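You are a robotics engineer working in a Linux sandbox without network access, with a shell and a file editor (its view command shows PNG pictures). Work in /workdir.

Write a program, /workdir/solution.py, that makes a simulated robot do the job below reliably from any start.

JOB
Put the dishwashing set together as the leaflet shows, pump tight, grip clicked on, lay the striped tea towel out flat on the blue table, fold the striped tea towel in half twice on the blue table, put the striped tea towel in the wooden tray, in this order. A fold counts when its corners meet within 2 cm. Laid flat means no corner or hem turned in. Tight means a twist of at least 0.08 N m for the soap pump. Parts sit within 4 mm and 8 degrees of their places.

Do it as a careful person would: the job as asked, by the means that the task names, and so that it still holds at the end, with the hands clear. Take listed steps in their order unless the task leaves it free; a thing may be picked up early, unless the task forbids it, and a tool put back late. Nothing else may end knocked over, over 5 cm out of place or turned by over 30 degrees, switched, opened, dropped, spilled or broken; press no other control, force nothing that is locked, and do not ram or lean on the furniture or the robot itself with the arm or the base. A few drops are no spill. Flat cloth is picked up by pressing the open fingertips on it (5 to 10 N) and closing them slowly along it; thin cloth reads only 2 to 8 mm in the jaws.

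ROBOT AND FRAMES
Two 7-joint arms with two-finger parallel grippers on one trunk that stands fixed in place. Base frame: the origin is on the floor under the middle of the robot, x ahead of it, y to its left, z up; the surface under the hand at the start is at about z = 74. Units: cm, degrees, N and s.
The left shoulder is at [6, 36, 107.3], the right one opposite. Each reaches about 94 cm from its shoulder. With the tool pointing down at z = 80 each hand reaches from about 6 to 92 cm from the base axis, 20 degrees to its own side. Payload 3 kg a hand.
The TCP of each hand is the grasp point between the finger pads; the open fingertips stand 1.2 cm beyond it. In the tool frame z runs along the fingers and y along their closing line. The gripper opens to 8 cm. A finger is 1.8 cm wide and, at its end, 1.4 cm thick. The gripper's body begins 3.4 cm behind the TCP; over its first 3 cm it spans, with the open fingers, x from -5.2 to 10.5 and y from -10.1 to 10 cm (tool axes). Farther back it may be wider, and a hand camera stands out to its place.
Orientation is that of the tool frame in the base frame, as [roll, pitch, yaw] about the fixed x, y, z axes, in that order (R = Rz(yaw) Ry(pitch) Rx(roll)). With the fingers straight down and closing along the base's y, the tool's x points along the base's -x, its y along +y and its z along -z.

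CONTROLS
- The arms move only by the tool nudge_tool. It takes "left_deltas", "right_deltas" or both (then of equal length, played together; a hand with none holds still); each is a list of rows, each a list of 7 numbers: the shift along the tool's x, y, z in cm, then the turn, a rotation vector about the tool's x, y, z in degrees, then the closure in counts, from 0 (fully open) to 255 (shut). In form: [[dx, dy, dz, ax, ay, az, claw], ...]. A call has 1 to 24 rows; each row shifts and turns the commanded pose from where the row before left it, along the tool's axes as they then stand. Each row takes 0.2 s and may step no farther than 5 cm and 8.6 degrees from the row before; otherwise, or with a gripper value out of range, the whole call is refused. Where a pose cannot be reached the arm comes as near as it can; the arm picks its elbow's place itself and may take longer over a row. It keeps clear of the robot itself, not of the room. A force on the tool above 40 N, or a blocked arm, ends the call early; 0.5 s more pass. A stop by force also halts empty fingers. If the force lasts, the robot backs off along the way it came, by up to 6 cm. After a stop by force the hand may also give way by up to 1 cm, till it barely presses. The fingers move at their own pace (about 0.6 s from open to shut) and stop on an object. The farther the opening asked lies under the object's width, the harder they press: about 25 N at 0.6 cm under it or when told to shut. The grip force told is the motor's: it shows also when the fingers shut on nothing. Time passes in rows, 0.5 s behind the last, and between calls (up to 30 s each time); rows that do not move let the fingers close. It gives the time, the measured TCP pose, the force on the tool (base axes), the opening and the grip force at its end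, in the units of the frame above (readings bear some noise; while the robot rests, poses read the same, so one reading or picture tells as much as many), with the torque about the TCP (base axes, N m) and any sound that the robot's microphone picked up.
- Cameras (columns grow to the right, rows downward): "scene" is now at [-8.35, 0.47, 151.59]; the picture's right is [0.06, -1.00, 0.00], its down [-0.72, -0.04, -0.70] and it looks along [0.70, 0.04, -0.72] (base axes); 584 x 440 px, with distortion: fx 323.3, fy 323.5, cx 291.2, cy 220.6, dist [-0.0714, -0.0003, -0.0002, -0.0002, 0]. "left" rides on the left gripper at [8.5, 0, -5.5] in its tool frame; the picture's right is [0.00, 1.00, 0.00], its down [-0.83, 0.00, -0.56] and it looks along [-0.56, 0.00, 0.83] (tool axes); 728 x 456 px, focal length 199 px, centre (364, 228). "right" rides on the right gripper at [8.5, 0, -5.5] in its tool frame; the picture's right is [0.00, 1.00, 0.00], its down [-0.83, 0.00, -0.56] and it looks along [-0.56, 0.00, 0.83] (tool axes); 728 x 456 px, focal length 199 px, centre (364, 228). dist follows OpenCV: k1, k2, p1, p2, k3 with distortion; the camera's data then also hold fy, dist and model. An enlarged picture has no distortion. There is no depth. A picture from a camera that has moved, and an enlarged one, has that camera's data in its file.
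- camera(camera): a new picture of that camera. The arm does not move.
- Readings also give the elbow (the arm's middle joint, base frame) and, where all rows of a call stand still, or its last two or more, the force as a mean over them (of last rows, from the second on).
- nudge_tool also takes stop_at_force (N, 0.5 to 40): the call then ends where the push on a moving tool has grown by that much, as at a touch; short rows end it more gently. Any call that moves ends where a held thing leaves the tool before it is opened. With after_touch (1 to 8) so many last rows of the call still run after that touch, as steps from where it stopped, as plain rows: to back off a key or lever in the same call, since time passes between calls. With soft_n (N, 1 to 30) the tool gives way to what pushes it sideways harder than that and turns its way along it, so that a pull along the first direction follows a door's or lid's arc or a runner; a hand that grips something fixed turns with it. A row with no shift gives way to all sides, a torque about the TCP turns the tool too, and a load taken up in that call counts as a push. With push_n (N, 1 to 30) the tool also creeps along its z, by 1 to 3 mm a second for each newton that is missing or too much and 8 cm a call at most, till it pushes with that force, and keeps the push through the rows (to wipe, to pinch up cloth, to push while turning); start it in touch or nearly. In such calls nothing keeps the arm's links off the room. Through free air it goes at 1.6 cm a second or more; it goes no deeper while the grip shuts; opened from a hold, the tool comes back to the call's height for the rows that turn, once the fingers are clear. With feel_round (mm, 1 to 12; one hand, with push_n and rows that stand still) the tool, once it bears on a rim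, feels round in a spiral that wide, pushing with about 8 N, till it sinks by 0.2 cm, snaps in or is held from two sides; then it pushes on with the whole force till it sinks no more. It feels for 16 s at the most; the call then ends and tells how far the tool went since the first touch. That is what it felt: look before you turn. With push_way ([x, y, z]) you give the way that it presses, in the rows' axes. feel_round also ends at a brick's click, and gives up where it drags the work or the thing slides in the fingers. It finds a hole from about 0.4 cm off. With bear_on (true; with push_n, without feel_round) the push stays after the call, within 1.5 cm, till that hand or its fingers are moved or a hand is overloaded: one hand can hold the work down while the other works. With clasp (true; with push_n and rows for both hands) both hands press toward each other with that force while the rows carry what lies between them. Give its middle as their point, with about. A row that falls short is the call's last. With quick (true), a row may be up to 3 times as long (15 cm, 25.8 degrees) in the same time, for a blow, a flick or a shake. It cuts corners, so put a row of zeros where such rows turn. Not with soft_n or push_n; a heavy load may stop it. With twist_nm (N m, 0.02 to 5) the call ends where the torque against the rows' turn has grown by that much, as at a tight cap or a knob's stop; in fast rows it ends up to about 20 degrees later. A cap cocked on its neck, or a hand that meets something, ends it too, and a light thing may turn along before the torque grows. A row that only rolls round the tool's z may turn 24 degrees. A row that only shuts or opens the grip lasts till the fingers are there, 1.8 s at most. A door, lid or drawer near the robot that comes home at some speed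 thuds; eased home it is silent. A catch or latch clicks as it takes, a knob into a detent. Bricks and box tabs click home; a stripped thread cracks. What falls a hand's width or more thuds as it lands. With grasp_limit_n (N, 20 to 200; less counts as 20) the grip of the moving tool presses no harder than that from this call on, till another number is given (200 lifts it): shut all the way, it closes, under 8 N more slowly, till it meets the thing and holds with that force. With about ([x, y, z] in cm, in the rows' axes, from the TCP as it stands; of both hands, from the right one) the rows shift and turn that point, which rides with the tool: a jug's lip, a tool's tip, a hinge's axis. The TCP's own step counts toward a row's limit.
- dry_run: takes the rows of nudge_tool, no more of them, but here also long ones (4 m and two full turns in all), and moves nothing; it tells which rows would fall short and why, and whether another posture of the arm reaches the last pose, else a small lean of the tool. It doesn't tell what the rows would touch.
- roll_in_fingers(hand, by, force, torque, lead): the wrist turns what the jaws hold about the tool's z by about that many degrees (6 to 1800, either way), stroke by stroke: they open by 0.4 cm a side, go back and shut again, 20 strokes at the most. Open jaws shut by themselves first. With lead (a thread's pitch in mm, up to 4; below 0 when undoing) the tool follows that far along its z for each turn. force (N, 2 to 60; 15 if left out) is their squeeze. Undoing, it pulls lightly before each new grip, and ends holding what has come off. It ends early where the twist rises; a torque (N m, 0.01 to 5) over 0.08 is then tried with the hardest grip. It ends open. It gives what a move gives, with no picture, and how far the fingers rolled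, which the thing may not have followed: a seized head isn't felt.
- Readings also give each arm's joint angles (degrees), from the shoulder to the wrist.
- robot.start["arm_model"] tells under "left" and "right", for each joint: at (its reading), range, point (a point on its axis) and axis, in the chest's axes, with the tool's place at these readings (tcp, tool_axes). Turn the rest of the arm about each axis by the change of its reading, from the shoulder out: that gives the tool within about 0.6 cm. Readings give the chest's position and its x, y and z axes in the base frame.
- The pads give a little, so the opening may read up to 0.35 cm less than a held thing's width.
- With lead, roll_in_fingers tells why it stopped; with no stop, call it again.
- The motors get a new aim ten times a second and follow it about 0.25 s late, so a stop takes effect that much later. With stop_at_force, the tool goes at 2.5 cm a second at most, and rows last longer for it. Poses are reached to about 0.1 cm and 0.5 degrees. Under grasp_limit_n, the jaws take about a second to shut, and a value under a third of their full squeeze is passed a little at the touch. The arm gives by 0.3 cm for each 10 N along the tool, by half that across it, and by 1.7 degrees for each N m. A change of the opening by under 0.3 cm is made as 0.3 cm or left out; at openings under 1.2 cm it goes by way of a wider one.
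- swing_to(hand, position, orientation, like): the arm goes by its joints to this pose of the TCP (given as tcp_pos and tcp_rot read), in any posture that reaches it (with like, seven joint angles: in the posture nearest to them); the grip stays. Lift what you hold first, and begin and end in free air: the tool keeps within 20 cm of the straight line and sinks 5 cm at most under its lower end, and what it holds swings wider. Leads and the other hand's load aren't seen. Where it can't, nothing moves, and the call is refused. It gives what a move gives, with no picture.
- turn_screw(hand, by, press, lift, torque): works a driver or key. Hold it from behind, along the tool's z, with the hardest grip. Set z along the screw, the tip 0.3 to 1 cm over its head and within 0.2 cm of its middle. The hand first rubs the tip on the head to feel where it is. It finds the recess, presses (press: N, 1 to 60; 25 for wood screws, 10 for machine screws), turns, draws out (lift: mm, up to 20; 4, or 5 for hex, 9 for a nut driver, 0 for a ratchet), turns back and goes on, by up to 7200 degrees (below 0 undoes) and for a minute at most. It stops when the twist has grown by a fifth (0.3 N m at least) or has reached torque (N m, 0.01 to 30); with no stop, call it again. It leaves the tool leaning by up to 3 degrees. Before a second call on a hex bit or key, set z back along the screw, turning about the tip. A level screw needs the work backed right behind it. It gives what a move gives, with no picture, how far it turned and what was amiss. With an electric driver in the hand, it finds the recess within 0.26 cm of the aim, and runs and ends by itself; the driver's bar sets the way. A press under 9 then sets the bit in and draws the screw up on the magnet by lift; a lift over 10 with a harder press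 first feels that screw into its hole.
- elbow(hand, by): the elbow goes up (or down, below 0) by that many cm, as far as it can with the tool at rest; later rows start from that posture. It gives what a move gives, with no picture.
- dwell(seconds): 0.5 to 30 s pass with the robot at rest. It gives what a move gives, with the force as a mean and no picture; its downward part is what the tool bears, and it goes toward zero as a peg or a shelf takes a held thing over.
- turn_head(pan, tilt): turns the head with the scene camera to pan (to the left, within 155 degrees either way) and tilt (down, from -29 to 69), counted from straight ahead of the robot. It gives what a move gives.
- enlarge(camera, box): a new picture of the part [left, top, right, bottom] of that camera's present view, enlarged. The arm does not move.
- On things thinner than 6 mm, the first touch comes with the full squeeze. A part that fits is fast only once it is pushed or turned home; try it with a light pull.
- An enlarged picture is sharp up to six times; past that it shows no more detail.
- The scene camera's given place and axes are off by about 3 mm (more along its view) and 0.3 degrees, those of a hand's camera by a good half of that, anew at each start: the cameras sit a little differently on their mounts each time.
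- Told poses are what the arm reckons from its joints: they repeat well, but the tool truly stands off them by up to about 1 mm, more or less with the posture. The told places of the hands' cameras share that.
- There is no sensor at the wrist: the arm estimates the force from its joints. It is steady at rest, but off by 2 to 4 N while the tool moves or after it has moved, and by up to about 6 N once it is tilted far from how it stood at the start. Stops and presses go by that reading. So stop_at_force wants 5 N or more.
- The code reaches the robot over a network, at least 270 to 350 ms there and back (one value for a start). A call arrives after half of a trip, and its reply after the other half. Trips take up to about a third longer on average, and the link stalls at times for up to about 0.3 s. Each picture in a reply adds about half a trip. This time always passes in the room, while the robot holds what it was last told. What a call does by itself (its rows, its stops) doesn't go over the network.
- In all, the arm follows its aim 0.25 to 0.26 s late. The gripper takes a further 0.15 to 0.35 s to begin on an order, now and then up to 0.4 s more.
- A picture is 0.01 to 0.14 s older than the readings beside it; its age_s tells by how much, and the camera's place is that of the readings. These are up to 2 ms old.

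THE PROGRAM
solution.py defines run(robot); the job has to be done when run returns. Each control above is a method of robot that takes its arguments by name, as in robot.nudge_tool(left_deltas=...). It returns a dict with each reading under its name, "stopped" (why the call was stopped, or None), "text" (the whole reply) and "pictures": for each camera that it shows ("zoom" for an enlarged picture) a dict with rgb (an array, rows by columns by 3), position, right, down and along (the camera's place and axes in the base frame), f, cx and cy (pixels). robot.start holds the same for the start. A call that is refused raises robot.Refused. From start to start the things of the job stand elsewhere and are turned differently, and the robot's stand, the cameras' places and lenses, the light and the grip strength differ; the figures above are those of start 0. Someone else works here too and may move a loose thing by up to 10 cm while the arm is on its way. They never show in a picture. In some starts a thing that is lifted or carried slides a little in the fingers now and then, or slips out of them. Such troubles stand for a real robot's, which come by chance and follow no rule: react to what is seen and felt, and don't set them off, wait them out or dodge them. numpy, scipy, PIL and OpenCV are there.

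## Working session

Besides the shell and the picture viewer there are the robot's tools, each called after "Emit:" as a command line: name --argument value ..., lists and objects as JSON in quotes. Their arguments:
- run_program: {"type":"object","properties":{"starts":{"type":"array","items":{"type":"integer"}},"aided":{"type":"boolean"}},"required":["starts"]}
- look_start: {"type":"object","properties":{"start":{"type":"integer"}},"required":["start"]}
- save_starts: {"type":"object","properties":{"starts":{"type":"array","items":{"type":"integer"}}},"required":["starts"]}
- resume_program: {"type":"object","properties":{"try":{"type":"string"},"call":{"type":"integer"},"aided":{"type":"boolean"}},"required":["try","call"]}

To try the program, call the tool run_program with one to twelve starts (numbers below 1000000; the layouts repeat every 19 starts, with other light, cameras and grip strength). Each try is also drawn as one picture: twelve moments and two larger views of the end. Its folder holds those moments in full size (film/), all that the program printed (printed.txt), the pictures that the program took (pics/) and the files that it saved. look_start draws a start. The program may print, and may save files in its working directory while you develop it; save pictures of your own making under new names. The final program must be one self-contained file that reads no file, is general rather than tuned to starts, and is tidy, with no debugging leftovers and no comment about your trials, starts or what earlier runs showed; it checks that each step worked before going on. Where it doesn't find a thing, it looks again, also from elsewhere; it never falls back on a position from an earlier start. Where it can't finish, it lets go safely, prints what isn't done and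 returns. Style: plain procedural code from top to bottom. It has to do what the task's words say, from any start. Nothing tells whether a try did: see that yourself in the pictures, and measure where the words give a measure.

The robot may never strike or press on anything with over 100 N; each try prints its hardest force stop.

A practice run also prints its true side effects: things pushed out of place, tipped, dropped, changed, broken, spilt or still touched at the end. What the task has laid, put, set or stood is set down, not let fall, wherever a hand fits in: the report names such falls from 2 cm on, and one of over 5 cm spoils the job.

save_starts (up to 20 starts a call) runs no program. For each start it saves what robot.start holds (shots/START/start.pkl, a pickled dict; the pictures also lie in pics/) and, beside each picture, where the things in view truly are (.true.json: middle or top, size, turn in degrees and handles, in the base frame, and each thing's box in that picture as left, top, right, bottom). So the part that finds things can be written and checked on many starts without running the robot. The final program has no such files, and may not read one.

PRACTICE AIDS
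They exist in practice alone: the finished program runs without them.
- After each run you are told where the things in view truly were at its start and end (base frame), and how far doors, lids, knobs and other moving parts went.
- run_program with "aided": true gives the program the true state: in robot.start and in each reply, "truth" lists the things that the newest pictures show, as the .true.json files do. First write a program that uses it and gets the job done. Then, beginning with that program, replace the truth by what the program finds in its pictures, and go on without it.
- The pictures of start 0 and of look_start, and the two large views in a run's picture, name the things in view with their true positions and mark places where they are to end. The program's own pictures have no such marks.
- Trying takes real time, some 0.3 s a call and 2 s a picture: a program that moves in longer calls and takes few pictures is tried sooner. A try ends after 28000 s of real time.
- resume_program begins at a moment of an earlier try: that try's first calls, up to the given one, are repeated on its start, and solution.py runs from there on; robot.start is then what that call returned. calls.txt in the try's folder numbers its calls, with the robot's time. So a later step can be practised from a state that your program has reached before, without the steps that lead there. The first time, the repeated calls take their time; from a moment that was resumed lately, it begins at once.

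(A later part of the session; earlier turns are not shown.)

```bash
cd /workdir && cat src/d_motion.py src/e_plan.py src/f_atowel.py src/f_look.py; cat dev/x.py dev/towel.py dev/aid.py
```

```text
# ---------------------------------------------------------------- moving the arms

SHOULDERS = {"left": np.array([6.0, 36.0]), "right": np.array([6.0, -36.0])}
SHOULDER_HEIGHT = 107.3
EASY_YAW = {"left": -45.0, "right": 45.0}
state = {"robot": None, "reading": None, "claw": {"left": 0, "right": 0}, "heard": "", "hold": None}


class Setback(Exception):
    """A step did not work as it should."""


def command(name, **arguments):
    try:
        reply = getattr(state["robot"], name)(**arguments)
    except state["robot"].Refused as refusal:
        raise Setback(f"a move was refused: {refusal}") from None
    if "left_tcp_pos" in reply:
        state["reading"] = reply
        state["heard"] += "".join(line for line in reply["text"].splitlines() if line.startswith("heard"))
    return reply


def tool(hand):
    frame = shift(*state["reading"][hand + "_tcp_pos"])
    frame[:3, :3] = Rotation.from_euler("xyz", state["reading"][hand + "_tcp_rot"], degrees=True).as_matrix()
    return frame


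def opening(hand):
    return state["reading"][hand + "_grip_width"]


def raised(frame, height):
    return shift(z=height) @ frame


def wrist_turn(hand, frame):
    """How far the pose's yaw lies from the middle of the wrist's range."""
    return wrap(heading(frame[:3, 1]) - 90 - heading(frame[:2, 3] - SHOULDERS[hand]) - EASY_YAW[hand])


def arm_stretch(hand, frame):
    """How far the wrist is from the shoulder at this pose. The arm manages about 21 to 71 cm."""
    x, y, z = apply(inverse(frame), [*SHOULDERS[hand], SHOULDER_HEIGHT])
    return np.hypot(np.hypot(x, y) - 8.8, z + 20.7)


def pose_numbers(hand, frame):
    """The position, yaw, tilt and side tilt of a pose, with the yaw counted within the wrist's range."""
    yaw, tilt, side = Rotation.from_matrix((frame @ turn(y=180))[:3, :3]).as_euler("ZYX", degrees=True)
    middle = heading(frame[:2, 3] - SHOULDERS[hand]) + EASY_YAW[hand]
    return np.r_[frame[:3, 3], middle + wrap(yaw - middle), tilt, -side]


def between(hand, start, goal, step=4.5, count=None):
    """Evenly spaced poses after start, up to goal."""
    first, last = pose_numbers(hand, start), pose_numbers(hand, goal)
    change = last - first
    count = count or int(max(np.linalg.norm(change[:3]) / step, np.abs(change[3:]).sum() / 8)) + 1
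    return [pointing_down(numbers[:3], *numbers[3:]) for numbers in np.linspace(first, last, count + 1)[1:]]


def through(hand, goals, step=4.5):
    """Poses from the present one through all the goals."""
    stops = [tool(hand), *goals]
    return [pose for start, goal in zip(stops, stops[1:]) for pose in between(hand, start, goal, step)]


def rows_for(hand, poses):
    steps = [inverse(start) @ goal for start, goal in zip([tool(hand), *poses], poses)]
    return [[*map(float, step[:3, 3]), *map(float, rotation_vector(step)), state["claw"][hand]] for step in steps]


def play(paths, **options):
    """Sends each hand along its poses. Gives why it stopped early, or None."""
    for first in range(0, len(next(iter(paths.values()))), 24):
        rows = {hand + "_deltas": rows_for(hand, poses[first:first + 24]) for hand, poses in paths.items()}
        for row, *_ in rows.values():
            row[:6] = (row[:6] / np.max([1, np.linalg.norm(row[:3]) / 4.9, np.linalg.norm(row[3:6]) / 8.5])).tolist()
        stopped = command("nudge_tool", **rows, **options)["stopped"]
        if stopped:
            return stopped
    return None


def move(hand, *goals, step=4.5, **options):
    return play({hand: through(hand, goals, step)}, **options)


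def claw_for(width):
    return int(round(np.clip(255 * (1 - width / 8), 0, 255)))


def set_fingers(hand, width, **options):
    state["claw"][hand] = claw_for(width)
    command("nudge_tool", **{hand + "_deltas": [[0, 0, 0, 0, 0, 0, state["claw"][hand]]]}, **options)
    return opening(hand)


def trial_shortfall(stops):
    """By how much the hands would miss their way if they went through the stops together."""
    paths = {hand: [tool(hand)] for hand in stops[0]}
    for goals in stops:
        for hand, goal in goals.items():
            paths[hand] += between(hand, paths[hand][-1], goal, count=24 // len(stops))
    reply = state["robot"].dry_run(**{hand + "_deltas": rows_for(hand, poses[1:]) for hand, poses in paths.items()})["text"]
    note("trial", reply.replace("\n", " | ")[:300])
    return sum(map(float, re.findall(r"short by ([\d.]+) cm", reply)))


# ---------------------------------------------------------------- keeping clear of things

# Boxes in the tool frame, each (lowest corner, highest corner).
HAND_BOXES = [((-1.7, -10.2, -5.0), (1.7, 10.2, -3.4)), ((-2.4, -10.2, -8.0), (2.4, 10.2, -5.0)),
              ((-3.2, -10.2, -11.5), (3.2, 10.2, -8.0)), ((-5.2, -1.7, -8.9), (0.0, 1.7, -4.3)),
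              ((7.2, -1.5, -8.7), (11.0, 1.5, -4.5)), ((0.0, -1.5, -11.5), (9.0, 1.5, -6.4)),
              ((-4.6, -4.6, -16.0), (4.6, 4.6, -11.5)), ((-6.0, -6.0, -27.0), (6.0, 6.0, -16.0))]
FINGER_STEPS = [(-0.3, 1.2, 1.5), (-1.8, -0.3, 2.0), (-3.4, -1.8, 2.6)]
CORNERS = np.array([[x, y, z] for x in (0, 1) for y in (0, 1) for z in (0, 1)])
world = {"things": {}, "table": None, "towel": np.zeros((0, 3)), "seated": []}


def finger_boxes(narrowest, widest):
    """The room that the fingers take up between two openings."""
    return [((-0.9, min(inner, outer), back), (0.9, max(inner, outer), front))
            for back, front, thickness in FINGER_STEPS
            for inner, outer in np.outer([-1, 1], [narrowest / 2, widest / 2 + thickness])]


def obstacles(*but):
    things = [apply(frame, MODELS[name]["points"]) for name, frame in world["things"].items() if name not in but]
    return np.concatenate([world["towel"], *things])


def clearance(pose, boxes, points):
    """The least gap between the boxes at this tool pose and the points, up to 3 cm."""
    low, high = np.moveaxis(np.array(boxes, float), 1, 0)
    local = apply(inverse(pose), points)
    local = local[((local > low.min(0) - 3) & (local < high.max(0) + 3)).all(1)]
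    beyond = np.maximum(low[:, None] - local, local - high[:, None])
    return (np.linalg.norm(np.maximum(beyond, 0), axis=-1) + np.minimum(beyond.max(-1), 0)).min(initial=3.0)


def height_over_table(pose, boxes):
    low, high = np.moveaxis(np.array(boxes, float), 1, 0)
    return apply(pose, low[:, None] + CORNERS * (high - low)[:, None])[..., 2].min() - TABLE


def room_at(pose, fingers, points, own=np.zeros((0, 3))):
    """The least gap round the hand at a pose and on its way in. Only the fingers may touch the own points."""
    gaps = [height_over_table(pose, HAND_BOXES), height_over_table(pose, fingers) + 0.8,
            clearance(pose, HAND_BOXES, own) + 0.8]
    for back in (0, 2.5, 5, 7.5):
        if min(gaps) > 0:
            gaps.append(clearance(pose @ shift(z=-back), HAND_BOXES + fingers, points))
    return min(gaps)


def way_over(hand, start, goal, boxes, points):
    """Stops from start to goal that lead up, across and down, no higher than is needed to pass the points."""
    best = None
    for height in min(start[2, 3], goal[2, 3]) + np.arange(0, 24, 2.0):
        up, down = (raised(pose, max(height - pose[2, 3], 0)) for pose in (start, goal))
        gap = min(min(clearance(pose, boxes, points), height_over_table(pose, boxes), arm_stretch(hand, pose) - 20.5)
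                  for pose in between(hand, up, down, 2.0))
        if best is None or gap > best[0] + 0.2:
            best = gap, [up, down, goal]
        if gap > 1.5:
            break
    return best[1]


def travel(hand, goal, load=(), but=()):
    """Takes the hand, and the load's boxes, over everything to the goal."""
    boxes = HAND_BOXES + finger_boxes(opening(hand), max(opening(hand), 8 - state["claw"][hand] * 8 / 255)) + list(load)
    stopped = move(hand, *way_over(hand, tool(hand), goal, boxes, obstacles(*but)))
    if stopped:
        raise Setback(f"the {hand} hand was stopped on its way: {stopped}")
    if np.linalg.norm(tool(hand)[:3, 3] - goal[:3, 3]) > 1.5:
        raise Setback(f"the {hand} hand fell short")


def towel_heap(view):
    """Points over the crumpled towel, for the hands to keep clear of."""
    grid = floor_grid(*world["table"], 1.0)
    yellow = sample(likeness(view, "yellow"), project(view, grid + [0, 0, 2]), cv2.BORDER_CONSTANT) > 0.5
    labels, count = ndimage.label(ndimage.binary_dilation(yellow, iterations=2))
    heap = labels == 1 + np.bincount(labels[yellow], minlength=count + 2)[1:].argmax()
    depth = ndimage.distance_transform_edt(heap)[heap]
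    return np.concatenate([grid[heap] + np.outer(share * np.minimum(depth * 1.5, 7), [0, 0, 1]) for share in (0.5, 1)])


# ---------------------------------------------------------------- looking

PARTS = ["stand", "pink pad", "blue pad", "bottle", "cake", "brush head", "brush grip", "insert", "cup", "pump"]
PARKED = {"left": pointing_down([30, 62, 112]), "right": pointing_down([30, -58, 112])}
UNTWISTED = [-45, -40, 0, 148, 0, 72, -45]
FOUND, CONFIRMED = 0.3, 0.21
HAND_SHOWS_FROM_ROW = 386
lenses = {}


def learn_lenses():
    """Notes each camera's lens, and how it sits on its carrier."""
    for camera, picture in state["reading"]["pictures"].items():
        frame = shift(*picture["position"])
        frame[:3, :3] = np.transpose([picture["right"], picture["down"], picture["along"]])
        lenses[camera] = dict(mount=frame if camera == "scene" else inverse(tool(camera)) @ frame, error=np.zeros(3),
                              f=picture["f"], cx=picture["cx"], cy=picture["cy"], size=picture["rgb"].shape[1::-1])


def look(camera, centre=None, radius=None):
    """An enlarged view of a ball round the centre; without one, of all that the camera sees."""
    lens = lenses[camera]
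    carrier = np.eye(4) if camera == "scene" else tool(camera)
    size = np.array(lens["size"])
    room = size if camera == "scene" else size * [1, HAND_SHOWS_FROM_ROW / size[1]]
    middle, half = room / 2, size / 2 * room[1] / size[1]
    if centre is not None:
        x, y, depth = apply(inverse(carrier @ lens["mount"]), centre)
        depth = max(depth, 2.0)
        half = size / size[1] * np.clip(lens["f"] * radius * np.linalg.norm([x, y, depth]) / depth ** 2, size[1] / 12, half[1])
        middle = np.clip([lens["cx"] + lens["f"] * x / depth, lens["cy"] + lens["f"] * y / depth], half, room - half)
    picture = state["robot"].enlarge(camera=camera, box=[int(edge) for edge in np.r_[middle - half, middle + half]])
    blockers = [] if camera == "scene" else [(hand_model(opening(camera)), carrier)]
    view = as_view(picture["pictures"]["zoom"], blockers, lens.get("table_blueness"))
    lens.setdefault("table_blueness", view["table_blueness"])
    view.update(axes=carrier[:3, :3], position=view["position"] + carrier[:3, :3] @ lens["error"])
    return view


def middle_of(name, frame=None):
    points = MODELS[name]["points"]
    return apply(world["things"][name] if frame is None else frame, (points.min(0) + points.max(0)) / 2)


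def radius_of(name):
    return np.linalg.norm(np.ptp(MODELS[name]["points"], axis=0)) / 2


def bodies(*but):
    return [(MODELS[name], frame) for name, frame in world["things"].items() if name not in but]


def set_place(name, frame):
    """Notes a thing's place. What sits in the organizer goes with it."""
    for part in world["seated"] if name == "organizer" else []:
        world["things"][part] = frame @ inverse(world["things"][name]) @ world["things"][part]
    world["things"][name] = frame


def park(*hands):
    for hand in hands:
        here = tool(hand)
        move(hand, raised(here, max(100 - here[2, 3], 0)), PARKED[hand])


def overhead(hand, x, y, height=30.0):
    """A pose from which the hand's camera looks straight down on the place, or as nearly as the arm reaches."""
    offset = np.array([x + 7, y]) - SHOULDERS[hand]
    return pointing_down([*SHOULDERS[hand] + unit(offset) * min(np.linalg.norm(offset), 70), TABLE + height], tilt=17)


def look_down(hand, x, y, height=30.0, load=(), but=()):
    travel(hand, overhead(hand, x, y, height), load, but)
    return look(hand, [x, y, TABLE], 0.72 * (height + 8))


def find(views, name, area, rests=None):
    """Searches the area for the thing and notes where it is. Gives whether it was found."""
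    (front, back), (right, left) = world["table"]
    area = np.clip(area[0], front + 1, back), np.clip(area[1], right, left - 1)
    matches = [search(views, name, rests or RESTS[name], area, bodies(name))]
    if name == "pump" and "stand" in world["things"]:
        hanging = world["things"]["stand"] @ shift(z=8.5)
        matches += [judge(views, name, hanging @ turn(z=yaw), table_ways(FULL_TURN), bodies(name)) for yaw in FULL_TURN]
    score, frame = max(matches, key=lambda match: match[0])
    note("find", name, score, frame)
    found = score > FOUND and middle_of(name, frame)[0] > front
    if found:
        set_place(name, frame)
    return found


def around(point, reach):
    return (point[0] - reach, point[0] + reach), (point[1] - reach, point[1] + reach)


def look_for(name, load=(), but=()):
    """Finds a thing that is not where it was, and may have fallen over: first round there, then all over the table."""
    (front, _), (_, left) = world["table"]
    places = [(front + depth, left - width) for width in (15, 40, 65) for depth in (12, 30)]
    if name in world["things"]:
        x, y, _ = middle_of(name)
        places = [(x, y), (x + 5, y - 8), (x - 3, y + 8)] + sorted(places, key=lambda place: np.hypot(place[0] - x, place[1] - y))
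    rests = RESTS[name] + [(FALLEN_OVER[name], FULL_TURN)] if name in FALLEN_OVER else None
    for place in places:
        if find([look_down("left", *place, 26, load, but)], name, around(place, 20), rests):
            return
    raise Setback(f"the {name} was not found")


def calibrate():
    """Sees the organizer from several sides, which tells where it is and how far the left camera sits off its mount."""
    equations, seen, views = [np.c_[np.zeros((3, 2)), np.eye(3) / 20]], [np.zeros(3)], []
    for yaw, offset in ((-75, 2), (0, -6), (0, 3), (75, 2)):
        centre = middle_of("organizer")
        travel("left", pointing_down(centre + [0, 0, 16], yaw) @ shift(x=offset))
        views.append(look("left", centre, 12.5))
        sight = unit(centre - views[-1]["position"])
        ways = table_ways(range(0, 360, 6)) + [[*0.5 * sight, 0, 0, 0]]
        score, frame = max((judge(views[-1:], "organizer", world["things"]["organizer"], ways, bodies("organizer"),
                                  (spread, 0.6, 0.3, 0.1)) for spread in (1.0, 1.5, 2.0)), key=lambda match: match[0])
        if score < FOUND:
            return False
        weights = np.eye(3) - 0.6 * np.outer(sight, sight)
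        equations.append(weights @ np.c_[np.eye(3)[:, :2], -views[-1]["axes"]])
        seen.append(weights @ (apply(frame, [0, 0, 3]) - [0, 0, TABLE + 3]))
    solution, misfit = np.linalg.lstsq(np.concatenate(equations), np.concatenate(seen), rcond=None)[:2]
< truncated lines 321-360 >
...ror):
    begin(robot); true_world(fresh_lenses()); lenses['left']['error']=np.array(error)
    say('table',world['table'],'leaflet',fmt(world['things']['leaflet'][:2,3],1) if 'leaflet' in world['things'] else None,tow())
def own(): return np.array(tr('striped tea towel')[0]['own_corners'])[:,:2]
def st(tag,*hands):
    r=state['reading']; say(tag,*['%s z%.2f F%s w%.2f'%(h[0],tool(h)[2,3],fmt(r[h+'_contact_force'],1),opening(h)) for h in hands],tow())
def shot(tag='',c=None,r=30):
    if c is None: c=np.r_[own().mean(0),75]
    v=look('scene',c,r); im=cv2.resize(v['rgb'][:,:,::-1],(400,300),interpolation=cv2.INTER_AREA)
    cv2.putText(im,'s%d t%d %s'%(NS[0],state['reading']['t'],tag),(3,16),0,.55,(0,0,255),2); cv2.imwrite('snap%03d.jpg'%NS[0],im); NS[0]+=1
def touch(poses,width,force,n=6):
    for h,p in poses.items(): state['claw'][h]=claw_for(width)
    for h,p in poses.items():
        if np.linalg.norm(tool(h)[:3,3]-raised(p,6)[:3,3])>1: travel(h,raised(p,6))
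    move_both({h:raised(p,0.8) for h,p in poses.items()},step=1.5)
    command('nudge_tool',**{h+'_deltas':[[0,0,0,0,0,0,state['claw'][h]]]*n for h in poses},push_n=force); st('pressed',*poses)
def drag(points,way,force=5,width=6):
    poses={h:plan_pinch(h,np.array(p,float),np.array([0,1.]),np.array([-1.,0])).pose for h,p in points.items()}
    touch(poses,width,force); n=int(np.linalg.norm(way)/0.8)+1
    command('nudge_tool',**{h+'_deltas':[[*map(float,poses[h][:3,:3].T@np.r_[way,0]/n),0,0,0,state['claw'][h]]]*n for h in poses},push_n=force); st('dragged',*poses)
    move_both({h:raised(tool(h),6) for h in poses},step=2); st('up',*poses)
def shut(slides,width,force,n):
    command('nudge_tool',**{h+'_deltas':[[0,float(s/n),0,0,0,0,claw_for(w)] for w in np.linspace(width,0,n+1)[1:]] for h,s in slides.items()},push_n=force,grasp_limit_n=200)
    for h in slides: state['claw'][h]=255
    st('shut',*slides)
def go(goals,step=2.5):
    s=move_both(goals,step); st('go'+(' STOP '+s[:40] if s else ''),*goals)
def wipe_off(hands,way,width=4,length=6):
    for h in hands: state['claw'][h]=claw_for(width)
    go({h:shift(*(np.array(way)*length),0)@tool(h) for h in hands},1.0)
    go({h:raised(tool(h),8) for h in hands})
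def step(f,*a):
    try: f(*a)
    except Exception: say('ERR',traceback.format_exc()[-700:])
def fold1(width=8):
    c=own(); right=c[c[:,1]<c[:,1].mean()].mean(0); left=c[c[:,1]>c[:,1].mean()].mean(0); e=unit(left-right); n=np.array([e[1],-e[0]])
    P={'left':plan_pinch('left',left-1.5*e,n,e).pose,'right':plan_pinch('right',right+1.5*e,n,-e).pose}
    touch(P,width,7); shut({h:0 for h in P},width,7,10); shot('shut')
    mid=(left+right)/2; end=np.array([world['table'][0][0]+22,mid[1]])
    at=lambda back,h:{k:shift(*(end-back*n-mid),h)@p for k,p in P.items()}
    go({h:raised(p,16) for h,p in P.items()}); shot('up')
    go(at(19,15)); go(at(4,2.5),2); shot('low'); go(at(0,1.0),1.5)
    wipe_off(P,n); shot('fold1'); see_towel(); say(tr('striped tea towel'))
def fold2(width=8):
    c=np.array(tr('striped tea towel')[0]['corners'])[:,:2]; mid=c.mean(0); o=own()
    e=unit(o[o[:,1]>mid[1]].mean(0)-o[o[:,1]<mid[1]].mean(0)); mid+=e*((o.mean(0)-mid)@e)
    stand_back('left'); p=plan_pinch('right',mid,e,np.array([-1.,0])).pose
    touch({'right':p},width,7); shut({'right':0},width,7,10); shot('shut',r=20)
    go({'right':raised(p,12)}); shot('half',np.r_[mid,82],20)
    go({'right':raised(p,24)}); shot('up',np.r_[mid,86],18)
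    at=lambda back,h:{'right':shift(*(-e*(12-back)),h)@p}
    go(at(27,22)); go(at(4,2.5),2); shot('low',np.r_[mid,76],18); go(at(0,1.3),1.5)
    wipe_off(['right'],-e); shot('fold2',np.r_[mid,75],18); see_towel(); say(tr('striped tea towel'))
import time
def tow():
    t=tr('striped tea towel')
    return (' '.join(fmt(c,1) for c in t[0]['own_corners'])+' open %s top %s'%(t[0]['lies_open'],t[0]['top_z'])) if t else ''
NCH=[0]
def drawchart(view,ch,tips,half=(22,34),s=8):
    P=cloth_points(ch); c=(P.min(0)+P.max(0))/2
    G=floor_grid((c[0]-half[0],c[0]+half[0]),(c[1]-half[1],c[1]+half[1]),1/s)[::-1,::-1][:2*half[0]*s,:2*half[1]*s]+[0,0,.2]
    im=sample(view['rgb'][:,:,::-1].copy(),project(view,G),cv2.BORDER_CONSTANT)
    px=lambda p:(int((c[1]-p[1]+half[1])*s),int((c[0]-p[0]+half[0])*s))
    for p in rim_points(ch)[::2]: cv2.circle(im,px(p),0,(255,0,0),-1)
    for t in tips:
        if t.score<.25: cv2.circle(im,px(t.place),3,(120,0,120),-1); continue
        col=(0,0,255) if t.score>CORNER_LIKE else (120,0,120)
        cv2.line(im,px(t.place),px(t.place+4*t.long),col,2); cv2.line(im,px(t.place),px(t.place+2*t.short),col,1)
        cv2.putText(im,'%d%s'%(100*t.score,'WY'[t.yellow]),px(t.place),0,.55,(0,0,0),2,cv2.LINE_AA)
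    for t in tr('striped tea towel'):
        for k,q in enumerate(t['own_corners']): cv2.putText(im,str(k),(px(q)[0]-5,px(q)[1]+5),0,.55,(0,255,0),2)
    cv2.putText(im,'#%d t%d'%(NCH[0],state['reading']['t']),(3,16),0,.55,(255,255,255),1)
    cv2.imwrite('chart%02d.jpg'%NCH[0],im); NCH[0]+=1
_note=note
def note(kind,*a):
    if kind=='chart':
        say('chart #%d'%NCH[0],'area %.2f'%(a[1].cloth.sum()*CELL**2/LENGTH/WIDTH),tow()); drawchart(*a[:3])
    elif kind=='pressed': say(kind,*['%s z%.2f F%.1f'%(h[0],tool(h)[2,3],state['reading'][h+'_contact_force'][2]) for h in a])
    elif kind=='pinch': say(kind,*[opening(h) for h in a],tow())
    elif kind=='span': say(kind,'%.1f'%a[0],state['reading']['left_contact_force'],state['reading']['right_contact_force'],tow())
    else: _note(kind,*a)
def true_world(T):
    t=[t.get('centre') or t['top'] for t in T if t['name'] in('tray','wooden tray')][0]; W=world['things']; W.clear()
    world['table']=(t[0]-20.1,t[0]+39.9),(t[1]-23,t[1]+97); W['tray']=shift(t[0],t[1],74); world['tray rim']=t[1]+11
    for t in T:
        if t['name']=='leaflet': W['leaflet']=shift(*t['centre'][:2],74)@turn(z=t['yaw']+90)@shift(x=-9.65)
        if t['name']=='pump stand': W['stand']=shift(*t['centre'][:2],74)@turn(z=t['yaw'])
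def fresh_lenses():
    P={c:state['robot'].camera(camera=c) for c in('scene','left','right')}
    state['reading']=dict(state['reading'],pictures={c:P[c]['pictures'][c] for c in P}); learn_lenses()
    return [t for c in P for t in P[c]['truth']]
def clear_table():
    """dev only: throws the parts off to the left"""
    play({hand: between(hand, tool(hand), PARKED[hand], count=24) for hand in PARKED})
    T=state['robot'].camera(camera='scene')['truth']; true_world(T); ty=world['things']['tray'][1,3]; f=world['table'][0][0]
    L=[t for t in T if t['name'] in TRUE.values() and t['name'] not in('wooden tray','pump stand') and (t['centre'][1]-ty<68 or 'organ' in t['name'])]
    for t in sorted(L,key=lambda t:-t['centre'][2]):
        c=np.array(t['centre']); yaw=t['yaw']; z=max(2*c[2]-74-1.8,75.5)
        if 'organ' in t['name']: c[:2]+=2.1*turn(z=yaw)[:2,0]; yaw+=90; z=76.6
        if 'pad' in t['name']: z=78
        if 'pump' in t['name']: z=76
        yaw=wrap(yaw+45,180)-45
        state['claw']['left']=claw_for(4 if 'organ' in t['name'] else 7.5)
        move('left',reaching('left',np.r_[c[:2],96],yaw),reaching('left',np.r_[c[:2],z],yaw)); set_fingers('left',0)
        move('left',reaching('left',np.r_[c[:2],96],yaw),reaching('left',np.array([max(f-8,22),ty+112,96]),-20)); set_fingers('left',8)
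def clear_parts():
    """dev only: throws the loose parts off to the left and pretends they are seated"""
    ty=world['things']['tray'][1,3]; f=world['table'][0][0]
    park('left'); T=state['robot'].camera(camera='scene')['truth']
    for n in SEATS:
        t=truth_of(n,world['things'][n])[0] if 0 else None
    L=[t for t in T if t['name'] in TRUE.values() and t['name'] not in('wooden tray','pump stand','stoneware organizer') and t['centre'][1]-ty<70]
    for t in sorted(L,key=lambda t:-t['centre'][2]):
        c=np.array(t['centre']); yaw=t['yaw']; z=max(2*c[2]-74-1.8,75.5)
        if 'pad' in t['name']: z=78
        if 'pump' in t['name']: z=76
        yaw=wrap(yaw+45,180)-45
        state['claw']['left']=claw_for(7.5)
        try:
            move('left',reaching('left',np.r_[c[:2],96],yaw),reaching('left',np.r_[c[:2],z],yaw)); set_fingers('left',0)
            move('left',reaching('left',np.r_[c[:2],96],yaw),reaching('left',np.array([max(f-8,22),ty+112,96]),-20)); set_fingers('left',8)
        except Setback as e: say('clear',e)
    for n in SEATS: world['things'][n]=seat_of(n)
NS=[0]
def snap(tag=''):
    c=np.mean([tool(h)[:3,3] for h in holding],axis=0) if holding else spot(17,22)
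    c[2]=74+(c[2]-74)*.45
    v=look('scene',c,26 if len(holding)!=1 else 22); im=cv2.resize(v['rgb'][:,:,::-1],(400,300),interpolation=cv2.INTER_AREA)
    cv2.putText(im,'s%d t%d %s'%(NS[0],state['reading']['t'],tag),(3,16),0,.55,(0,0,255),2); cv2.imwrite('snap%03d.jpg'%NS[0],im); NS[0]+=1
_carry=carry_cloth
import sys
def carry_cloth(goals,step=4.0,**o):
    if state['reading']['t']>LIMIT[0]: raise TimeoutError
    _carry(goals,step,**o); who=sys._getframe(1).f_code.co_name
    miss=[np.linalg.norm(tool(h)[:3,3]-g[:3,3]) for h,g in goals.items()]
    if max(miss)>1 and not o: say('  miss',who,fmt(miss,1))
    if who in SNAP and step<=2.0 or (who=="lay_down" and "lay_down" in SNAP and step==2.5): snap(who); say("  at",*[fmt(tool(h)[:3,3],1) for h in goals],tow(),'q',*[fmt(joints(h)[:3],0) for h in goals])
_release=release
def release(*h,**k):
    _release(*h,**k); say('released',h,k,tow())
LIMIT=[1e9]
SNAP=['drape','lay_down']
_see=see_towel
def see_towel(*a,**k):
    if state['reading']['t']>LIMIT[0]: raise TimeoutError
    return _see(*a,**k)
NAMES={'stoneware organizer':'organizer','drain insert':'insert','amber soap bottle':'bottle','brush cup':'cup','dish soap cake':'cake','pot brush head':'brush head','pot brush grip':'brush grip','pump stand':'stand'}
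def tr(name): return [t for t in state['reading']['truth'] if t['name']==name]
def brief(t): return (t['centre'],t['yaw'],t['tilt'])
def show(tag,h='left'):
    r=state['reading']; n=pose_numbers(h,tool(h))
    print(tag,'t',r['t'],np.round(n,2).tolist(),'F',r[h+'_contact_force'],'T',r[h+'_ft_torque'],'w',r[h+'_grip_width'],r[h+'_gripper_force'],r['stopped'] or '',[l for l in r['text'].split('\n') if 'sound' in l or 'heard' in l or 'felt' in l] or '')
def joints(h='left'): return state['reading'][h+'_joint angles']
def zoom_box(c,P,rad,W,H):
    u,v=project(c,P); z=(np.array(P)-c['position'])@c['along']
    hh=min(max(c['f']*rad/z,H/12),H/2); hw=hh*W/H
    u=np.clip(u,hw,W-hw); v=np.clip(v,hh,H-hh)
    return [int(b) for b in (u-hw,v-hh,u+hw,v+hh)]
def zoom_hand(h,P,rad):
    T=tool(h); R=T[:3,:3]
    c=dict(position=apply(T,[8.5,0,-5.5]),right=R@[0,1,0],down=R@[-.827,0,-.562],along=R@[-.562,0,.827],f=198.9,cx=364,cy=228)
    return state['robot'].enlarge(camera=h,box=zoom_box(c,P,rad,728,456))['pictures']['zoom']
def zoom_scene(P,rad):
    c={k:np.array(v) for k,v in state['scene'].items() if k in('position','right','down','along','f','cx','cy')}
    return state['robot'].enlarge(camera='scene',box=zoom_box(c,P,rad,584,440))['pictures']['zoom']
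def aided_world():
    W=world['things']; W.clear(); pads=[]
    for t in state['reading']['truth']:
        if t['name'] in NAMES: W[NAMES[t['name']]]=shift(*t['centre'][:2],t['foot_top_z'][0])@turn(z=t['yaw'])
        if t['name']=='scouring pad': pads.append(shift(*t['centre'][:2],t['foot_top_z'][0])@turn(z=t['yaw']))
        if t['name']=='leaflet':
            F=shift(*t['centre'][:2],74)@turn(z=t['yaw'])
            world['fixed']=apply(F,[[a,-9.65+s*.4,s] for a in np.arange(-21,21.1,1.) for s in np.arange(0,26.6,1.)])
        if t['name']=='striped tea towel':
            c=np.array(t['corners'])[:,:2]; m=c.mean(0)
            world['towel']=np.array([[*(m+(a+(b-a)*s-m)*k),74+h] for a,b in zip(c,np.roll(c,1,0)) for s in np.linspace(0,1,12) for k,h in ((1,1),(1,3),(.7,5),(.3,7))])
    if len(pads)==2: W['pink pad'],W['blue pad']=pads
    for t in tr('soap pump'): state['pump']=t
def begin(robot):
    state['robot']=robot; state['reading']=robot.start
    if 'scene' in robot.start.get('pictures',{}): state['scene']=robot.start['pictures']['scene']
    for h in ('left','right'):
        state['claw'][h]=claw_for(opening(h)) if robot.start[h+'_gripper_force']<5 else 255
TRUE={v:k for k,v in NAMES.items()}; TRUE.update({'pink pad':'scouring pad','blue pad':'scouring pad','pump':'soap pump','tray':'wooden tray'})
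VERB={'find':0,'recheck':0,'plan':0,'grip':0,'above':0}
def truth_of(name,frame):
    c=middle_of(name,frame); T=[t for t in state['reading'].get('truth',[]) if t['name']==TRUE.get(name) and 'centre' in t]
    return (min(T,key=lambda t:np.linalg.norm(c-t['centre'])),c) if T else (None,c)
def err(name,frame):
    if frame is None: return 'none'
    t,c=truth_of(name,frame)
    if t is None: return '@'+fmt(c)
    e=c-t['centre']; s='e'+fmt(e@tool('left')[:3,:3])
    if name in('organizer','insert','pink pad','blue pad'): s+=' y%.1f'%wrap(heading(frame[:,0])-t['yaw'],360 if name=='organizer' else 180)
    if t['tilt']>1 : s+=' tilt%d/%d'%(t['tilt'],np.degrees(np.arccos(np.clip(frame[2,2],-1,1))))
    return s
def fmt(a,n=2): return '['+' '.join('%.*f'%(n,x) for x in np.ravel(a))+']'
LOG=open('log.txt','w')
def say(*a):
    LOG.write('%6.1f '%state['reading']['t']+' '.join(str(x) for x in a)+'\n'); LOG.flush()
def sounds():
    r=state['reading']; return {k:v for k,v in r.items() if 'sound' in k or 'heard' in k or 'felt' in k or 'feel' in k} or ''
def note(kind,*a):
    r=state['reading']
    if kind in('find','recheck','target'): say(kind,a[0],'%.2f'%a[1],err(a[0],a[2]))
    elif kind=='calibrate': say(kind,fmt(a[0][2:]),fmt(a[1],3))
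    elif kind=='plan': say(kind,a[0],'%.2f'%a[1],*[fmt(pose_numbers('left',p),0) for p in a[2:]])
    elif kind=='verify': say(kind,a[0],'%.2f'%a[1],err(a[0],a[2]),'off',fmt(a[3]),'lean %.2f %.0f'%a[4:])
    elif kind=='grip': say(kind,a[0],opening('left'),r['left_gripper_force'],'q',fmt(joints(),0))
    elif kind=='held':
        name,kept,score,d=a; H=tool('left'); say(kind,name,'w',opening('left'),'kin',err(name,H@state['held']),'%.2f %.2f slide %.2f'%(kept,score,d))
    elif kind in('above','lowered','seated','feel'):
        t,_=truth_of(a[0],world['things'][a[0]] if kind=='seated' else tool('left')@state['held']); o=tr('stoneware organizer'); rel=''
        if t and o: rel=fmt(apply(inverse(shift(*o[0]['centre'][:2],74)@turn(z=o[0]['yaw'])),t['centre']))+' yaw %d tilt %d'%(t['yaw']-o[0]['yaw'],t['tilt'])
        say(kind,a[0],*['%.2f'%x for x in a[1:]],rel,'F',r['left_contact_force'],(r['stopped'] or '')[:50])
    else: say(kind,*a)
_command=command
def command(name,**k):
    r=_command(name,**k)
    extra=[l for l in r.get('text','').split('\n') if any(w in l for w in('sound','heard','click','thud','crack','left the','short'))]
    if extra or (r.get('stopped') and 'stop_at_force' not in k): say('   !',name,(r.get('stopped') or '')[:130],[e[:150] for e in extra if not e.startswith('stopped')])
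    return r
```

```bash
cd /workdir && for r in 031 032; do echo == $r; cut -c1-230 $(ls -d runs/${r}_start* | head -1)/log.txt; done; cat dev/e17.py
```

```text
== 031
 862.3 table ((39.9, 99.9), (-65.0, 55.0)) leaflet None [41.2 -1.7 74.1] [72.7 -2.1 75.0] [72.5 -1.3 75.1] [41.5 -1.3 74.2] open 0.52 top 75.3
 879.4 pressed l z75.55 F5.0 r z75.45 F5.1
 881.0   close dt 1.6 l w4.56 z75.57 F[0.9 -1.7 5.2] r w4.42 z75.44 F[0.2 -1.8 3.7] inner 1.0 1.2 outer 1.1 1.1 dy [0.0 0.0 -0.1 0.0]
 883.3   close dt 2.3 l w2.13 z75.58 F[0.4 -1.6 5.9] r w2.30 z75.43 F[0.8 -1.1 4.3] inner 2.2 2.4 outer 2.2 2.4 dy [0.0 0.4 0.2 0.0]
 885.0   close dt 1.7 l w0.39 z75.66 F[0.8 -2.0 4.1] r w0.64 z75.43 F[1.4 -0.6 4.7] inner 2.7 2.3 outer 3.6 2.3 dy [0.6 0.1 -0.1 0.6]
 886.2   close dt 1.2 l w0.39 z75.64 F[0.9 -1.2 5.3] r w0.64 z75.43 F[1.1 -0.7 4.8] inner 2.7 2.3 outer 3.6 2.3 dy [0.6 0.1 -0.1 0.6]
 890.3   HANG [14.3 13.8 13.4 12.0] dx [-1.1 0.7 2.9 -1.8] dy [2.2 1.7 2.5 3.5] 0.39 0.64
== 032
 862.3 table ((39.9, 99.9), (-65.0, 55.0)) leaflet None [41.2 -1.7 74.1] [72.7 -2.1 75.0] [72.5 -1.3 75.1] [41.5 -1.3 74.2] open 0.52 top 75.3
 880.1 pressed l z75.57 F5.0 r z75.44 F4.3
 883.3   close dt 3.2 l w2.10 z75.59 F[1.4 -0.6 3.4] r w2.24 z75.43 F[0.4 1.4 3.9] inner 1.1 1.5 outer 2.3 2.2 dy [-0.5 -0.5 0.1 -0.2]
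 886.2   close dt 2.9 l w0.25 z75.80 F[3.4 -0.8 2.4] r w0.36 z75.50 F[0.7 2.0 -1.9] inner 0.4 1.3 outer 1.6 2.2 dy [-0.6 -0.7 0.0 -0.3]
 889.5   HANG [17.9 17.0 13.9 14.0] dx [-4.3 3.7 1.6 -2.3] dy [-4.1 -4.4 1.8 1.6] 0.25 0.36
 893.2   at 36.4 17 [38.1 -11.6 69.4] [41.8 -10.6 75.2] [38.1 -1.8 77.7] [33.9 -1.5 77.6] open 0.12 top 92.9
 895.1   at 36.4 9 [34.0 -16.9 60.6] [37.1 -15.2 62.4] [38.8 -1.7 69.8] [35.6 -1.8 69.3] open 0.11 top 85.0
 897.4   at 47.9 3 [34.0 -17.8 62.4] [37.6 -17.3 63.0] [39.3 -1.8 70.0] [38.5 -1.7 69.9] open 0.21 top 78.9
 899.6   at 60.9 2.5 [39.1 -18.0 74.6] [39.9 -18.6 74.1] [48.3 -1.9 74.1] [48.1 -1.4 74.2] open 0.28 top 78.3
 901.0   at 64.1 1 [41.9 -18.4 74.6] [42.7 -18.9 74.1] [50.8 -2.1 74.1] [50.5 -1.6 74.2] open 0.29 top 77.2
 908.1 released ('left', 'right') {'wipe': array([5., 0.])} [41.9 -18.5 74.5] [42.7 -19.0 74.1] [50.8 -2.1 74.1] [50.6 -1.8 74.2] open 0.32 top 76.5
 916.4 chart #0 area 0.33 [41.9 -18.5 74.5] [42.7 -19.0 74.1] [50.8 -2.1 74.1] [50.6 -1.8 74.2] open 0.32 top 76.5
def q(tag): say('  q',tag,fmt(joints('left'),0),fmt(joints('right'),0))
def run(robot):
    setup(robot,[0.06,-0.03,-0.42]); world['things']['leaflet']=shift(80,23,74); q('start')
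    for h in OTHER: stand_back(h)
    q('parked')
    for h in OTHER:
        s=1 if h=='left' else -1; P=PARKED[h]
        try:
            r=command('swing_to',hand=h,position=P[:3,3].tolist(),orientation=Rotation.from_matrix(P[:3,:3]).as_euler('xyz',degrees=True).tolist(),like=[-45,-25,0,145,0,58,-45]); say(r['text'][:200].replace('\n',' | '))
        except Setback as e: say(e)
        q('swung')
    def plan(tilt,inset=1.6,w=6):
        c=own(); near,far=(c[0]+c[3])/2,(c[1]+c[2])/2; line=unit(far-near); across=np.array([-line[1],line[0]])
        return {'right':plan_pinch('right',far-1.4*line,across,line,w),'left':plan_pinch('left',near+inset*line,across,line,w,best_tilt=tilt)}
    ok=[]
    for tilt in (0,6,12,18,24):
        P=plan(tilt); say('tilt',tilt); ok.append(trial_shortfall([{h:raised(p.pose,7) for h,p in P.items()},{h:p.pose for h,p in P.items()}]))
    low=next((t for t,o in zip((0,6,12,18,24),ok) if o==0),24)
    for tilt,w,n in ((low,6,8),(36,6,8),(low,6,8),(18,5,4),(low,5,4),(30,5,4)):
        P=plan(max(tilt,low),w=w); c0=own()
        press_on({h:p.pose for h,p in P.items()},w,8); q('pressed'); c1=own()
        press_along({h:(0,0,0) for h in P},np.linspace(w,0,n+1)[1:],8); c2=own()
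        say('TRIAL tilt',max(tilt,low),'w',w,'n',n,'open',opening('left'),opening('right'),'press',fmt((c1-c0)[:,1],1),'draw near R,L %.1f %.1f far R,L %.1f %.1f'%((c2-c1)[0,1],-(c2-c1)[3,1],(c2-c1)[1,1],-(c2-c1)[2,1]))
        move_both({h:raised(tool(h),5) for h in P},step=1.5); c3=own()
        say('  lifted true off near %.2f far %.2f'%((c3[0,1]+c3[3,1])/2-tool('left')[1,3],(c3[1,1]+c3[2,1])/2-tool('right')[1,3]),'seen',off_middle('left'),off_middle('right'))
        move_both({h:raised(tool(h),-5) for h in P},step=1.0,stop_at_force=6)
        press_along({h:(0,0,0) for h in P},[0]*3,6)
        press_along({h:(0,0,0) for h in P},np.linspace(0,w+1,8)[1:],6); press_along({h:(0,0,0) for h in P},[w+1]*2,6)
        move_both({h:raised(tool(h),7) for h in P}); say('  undone',fmt((own()-c0)[:,1],1),tow())
    for h in OTHER: stand_back(h)
    see_towel()
```

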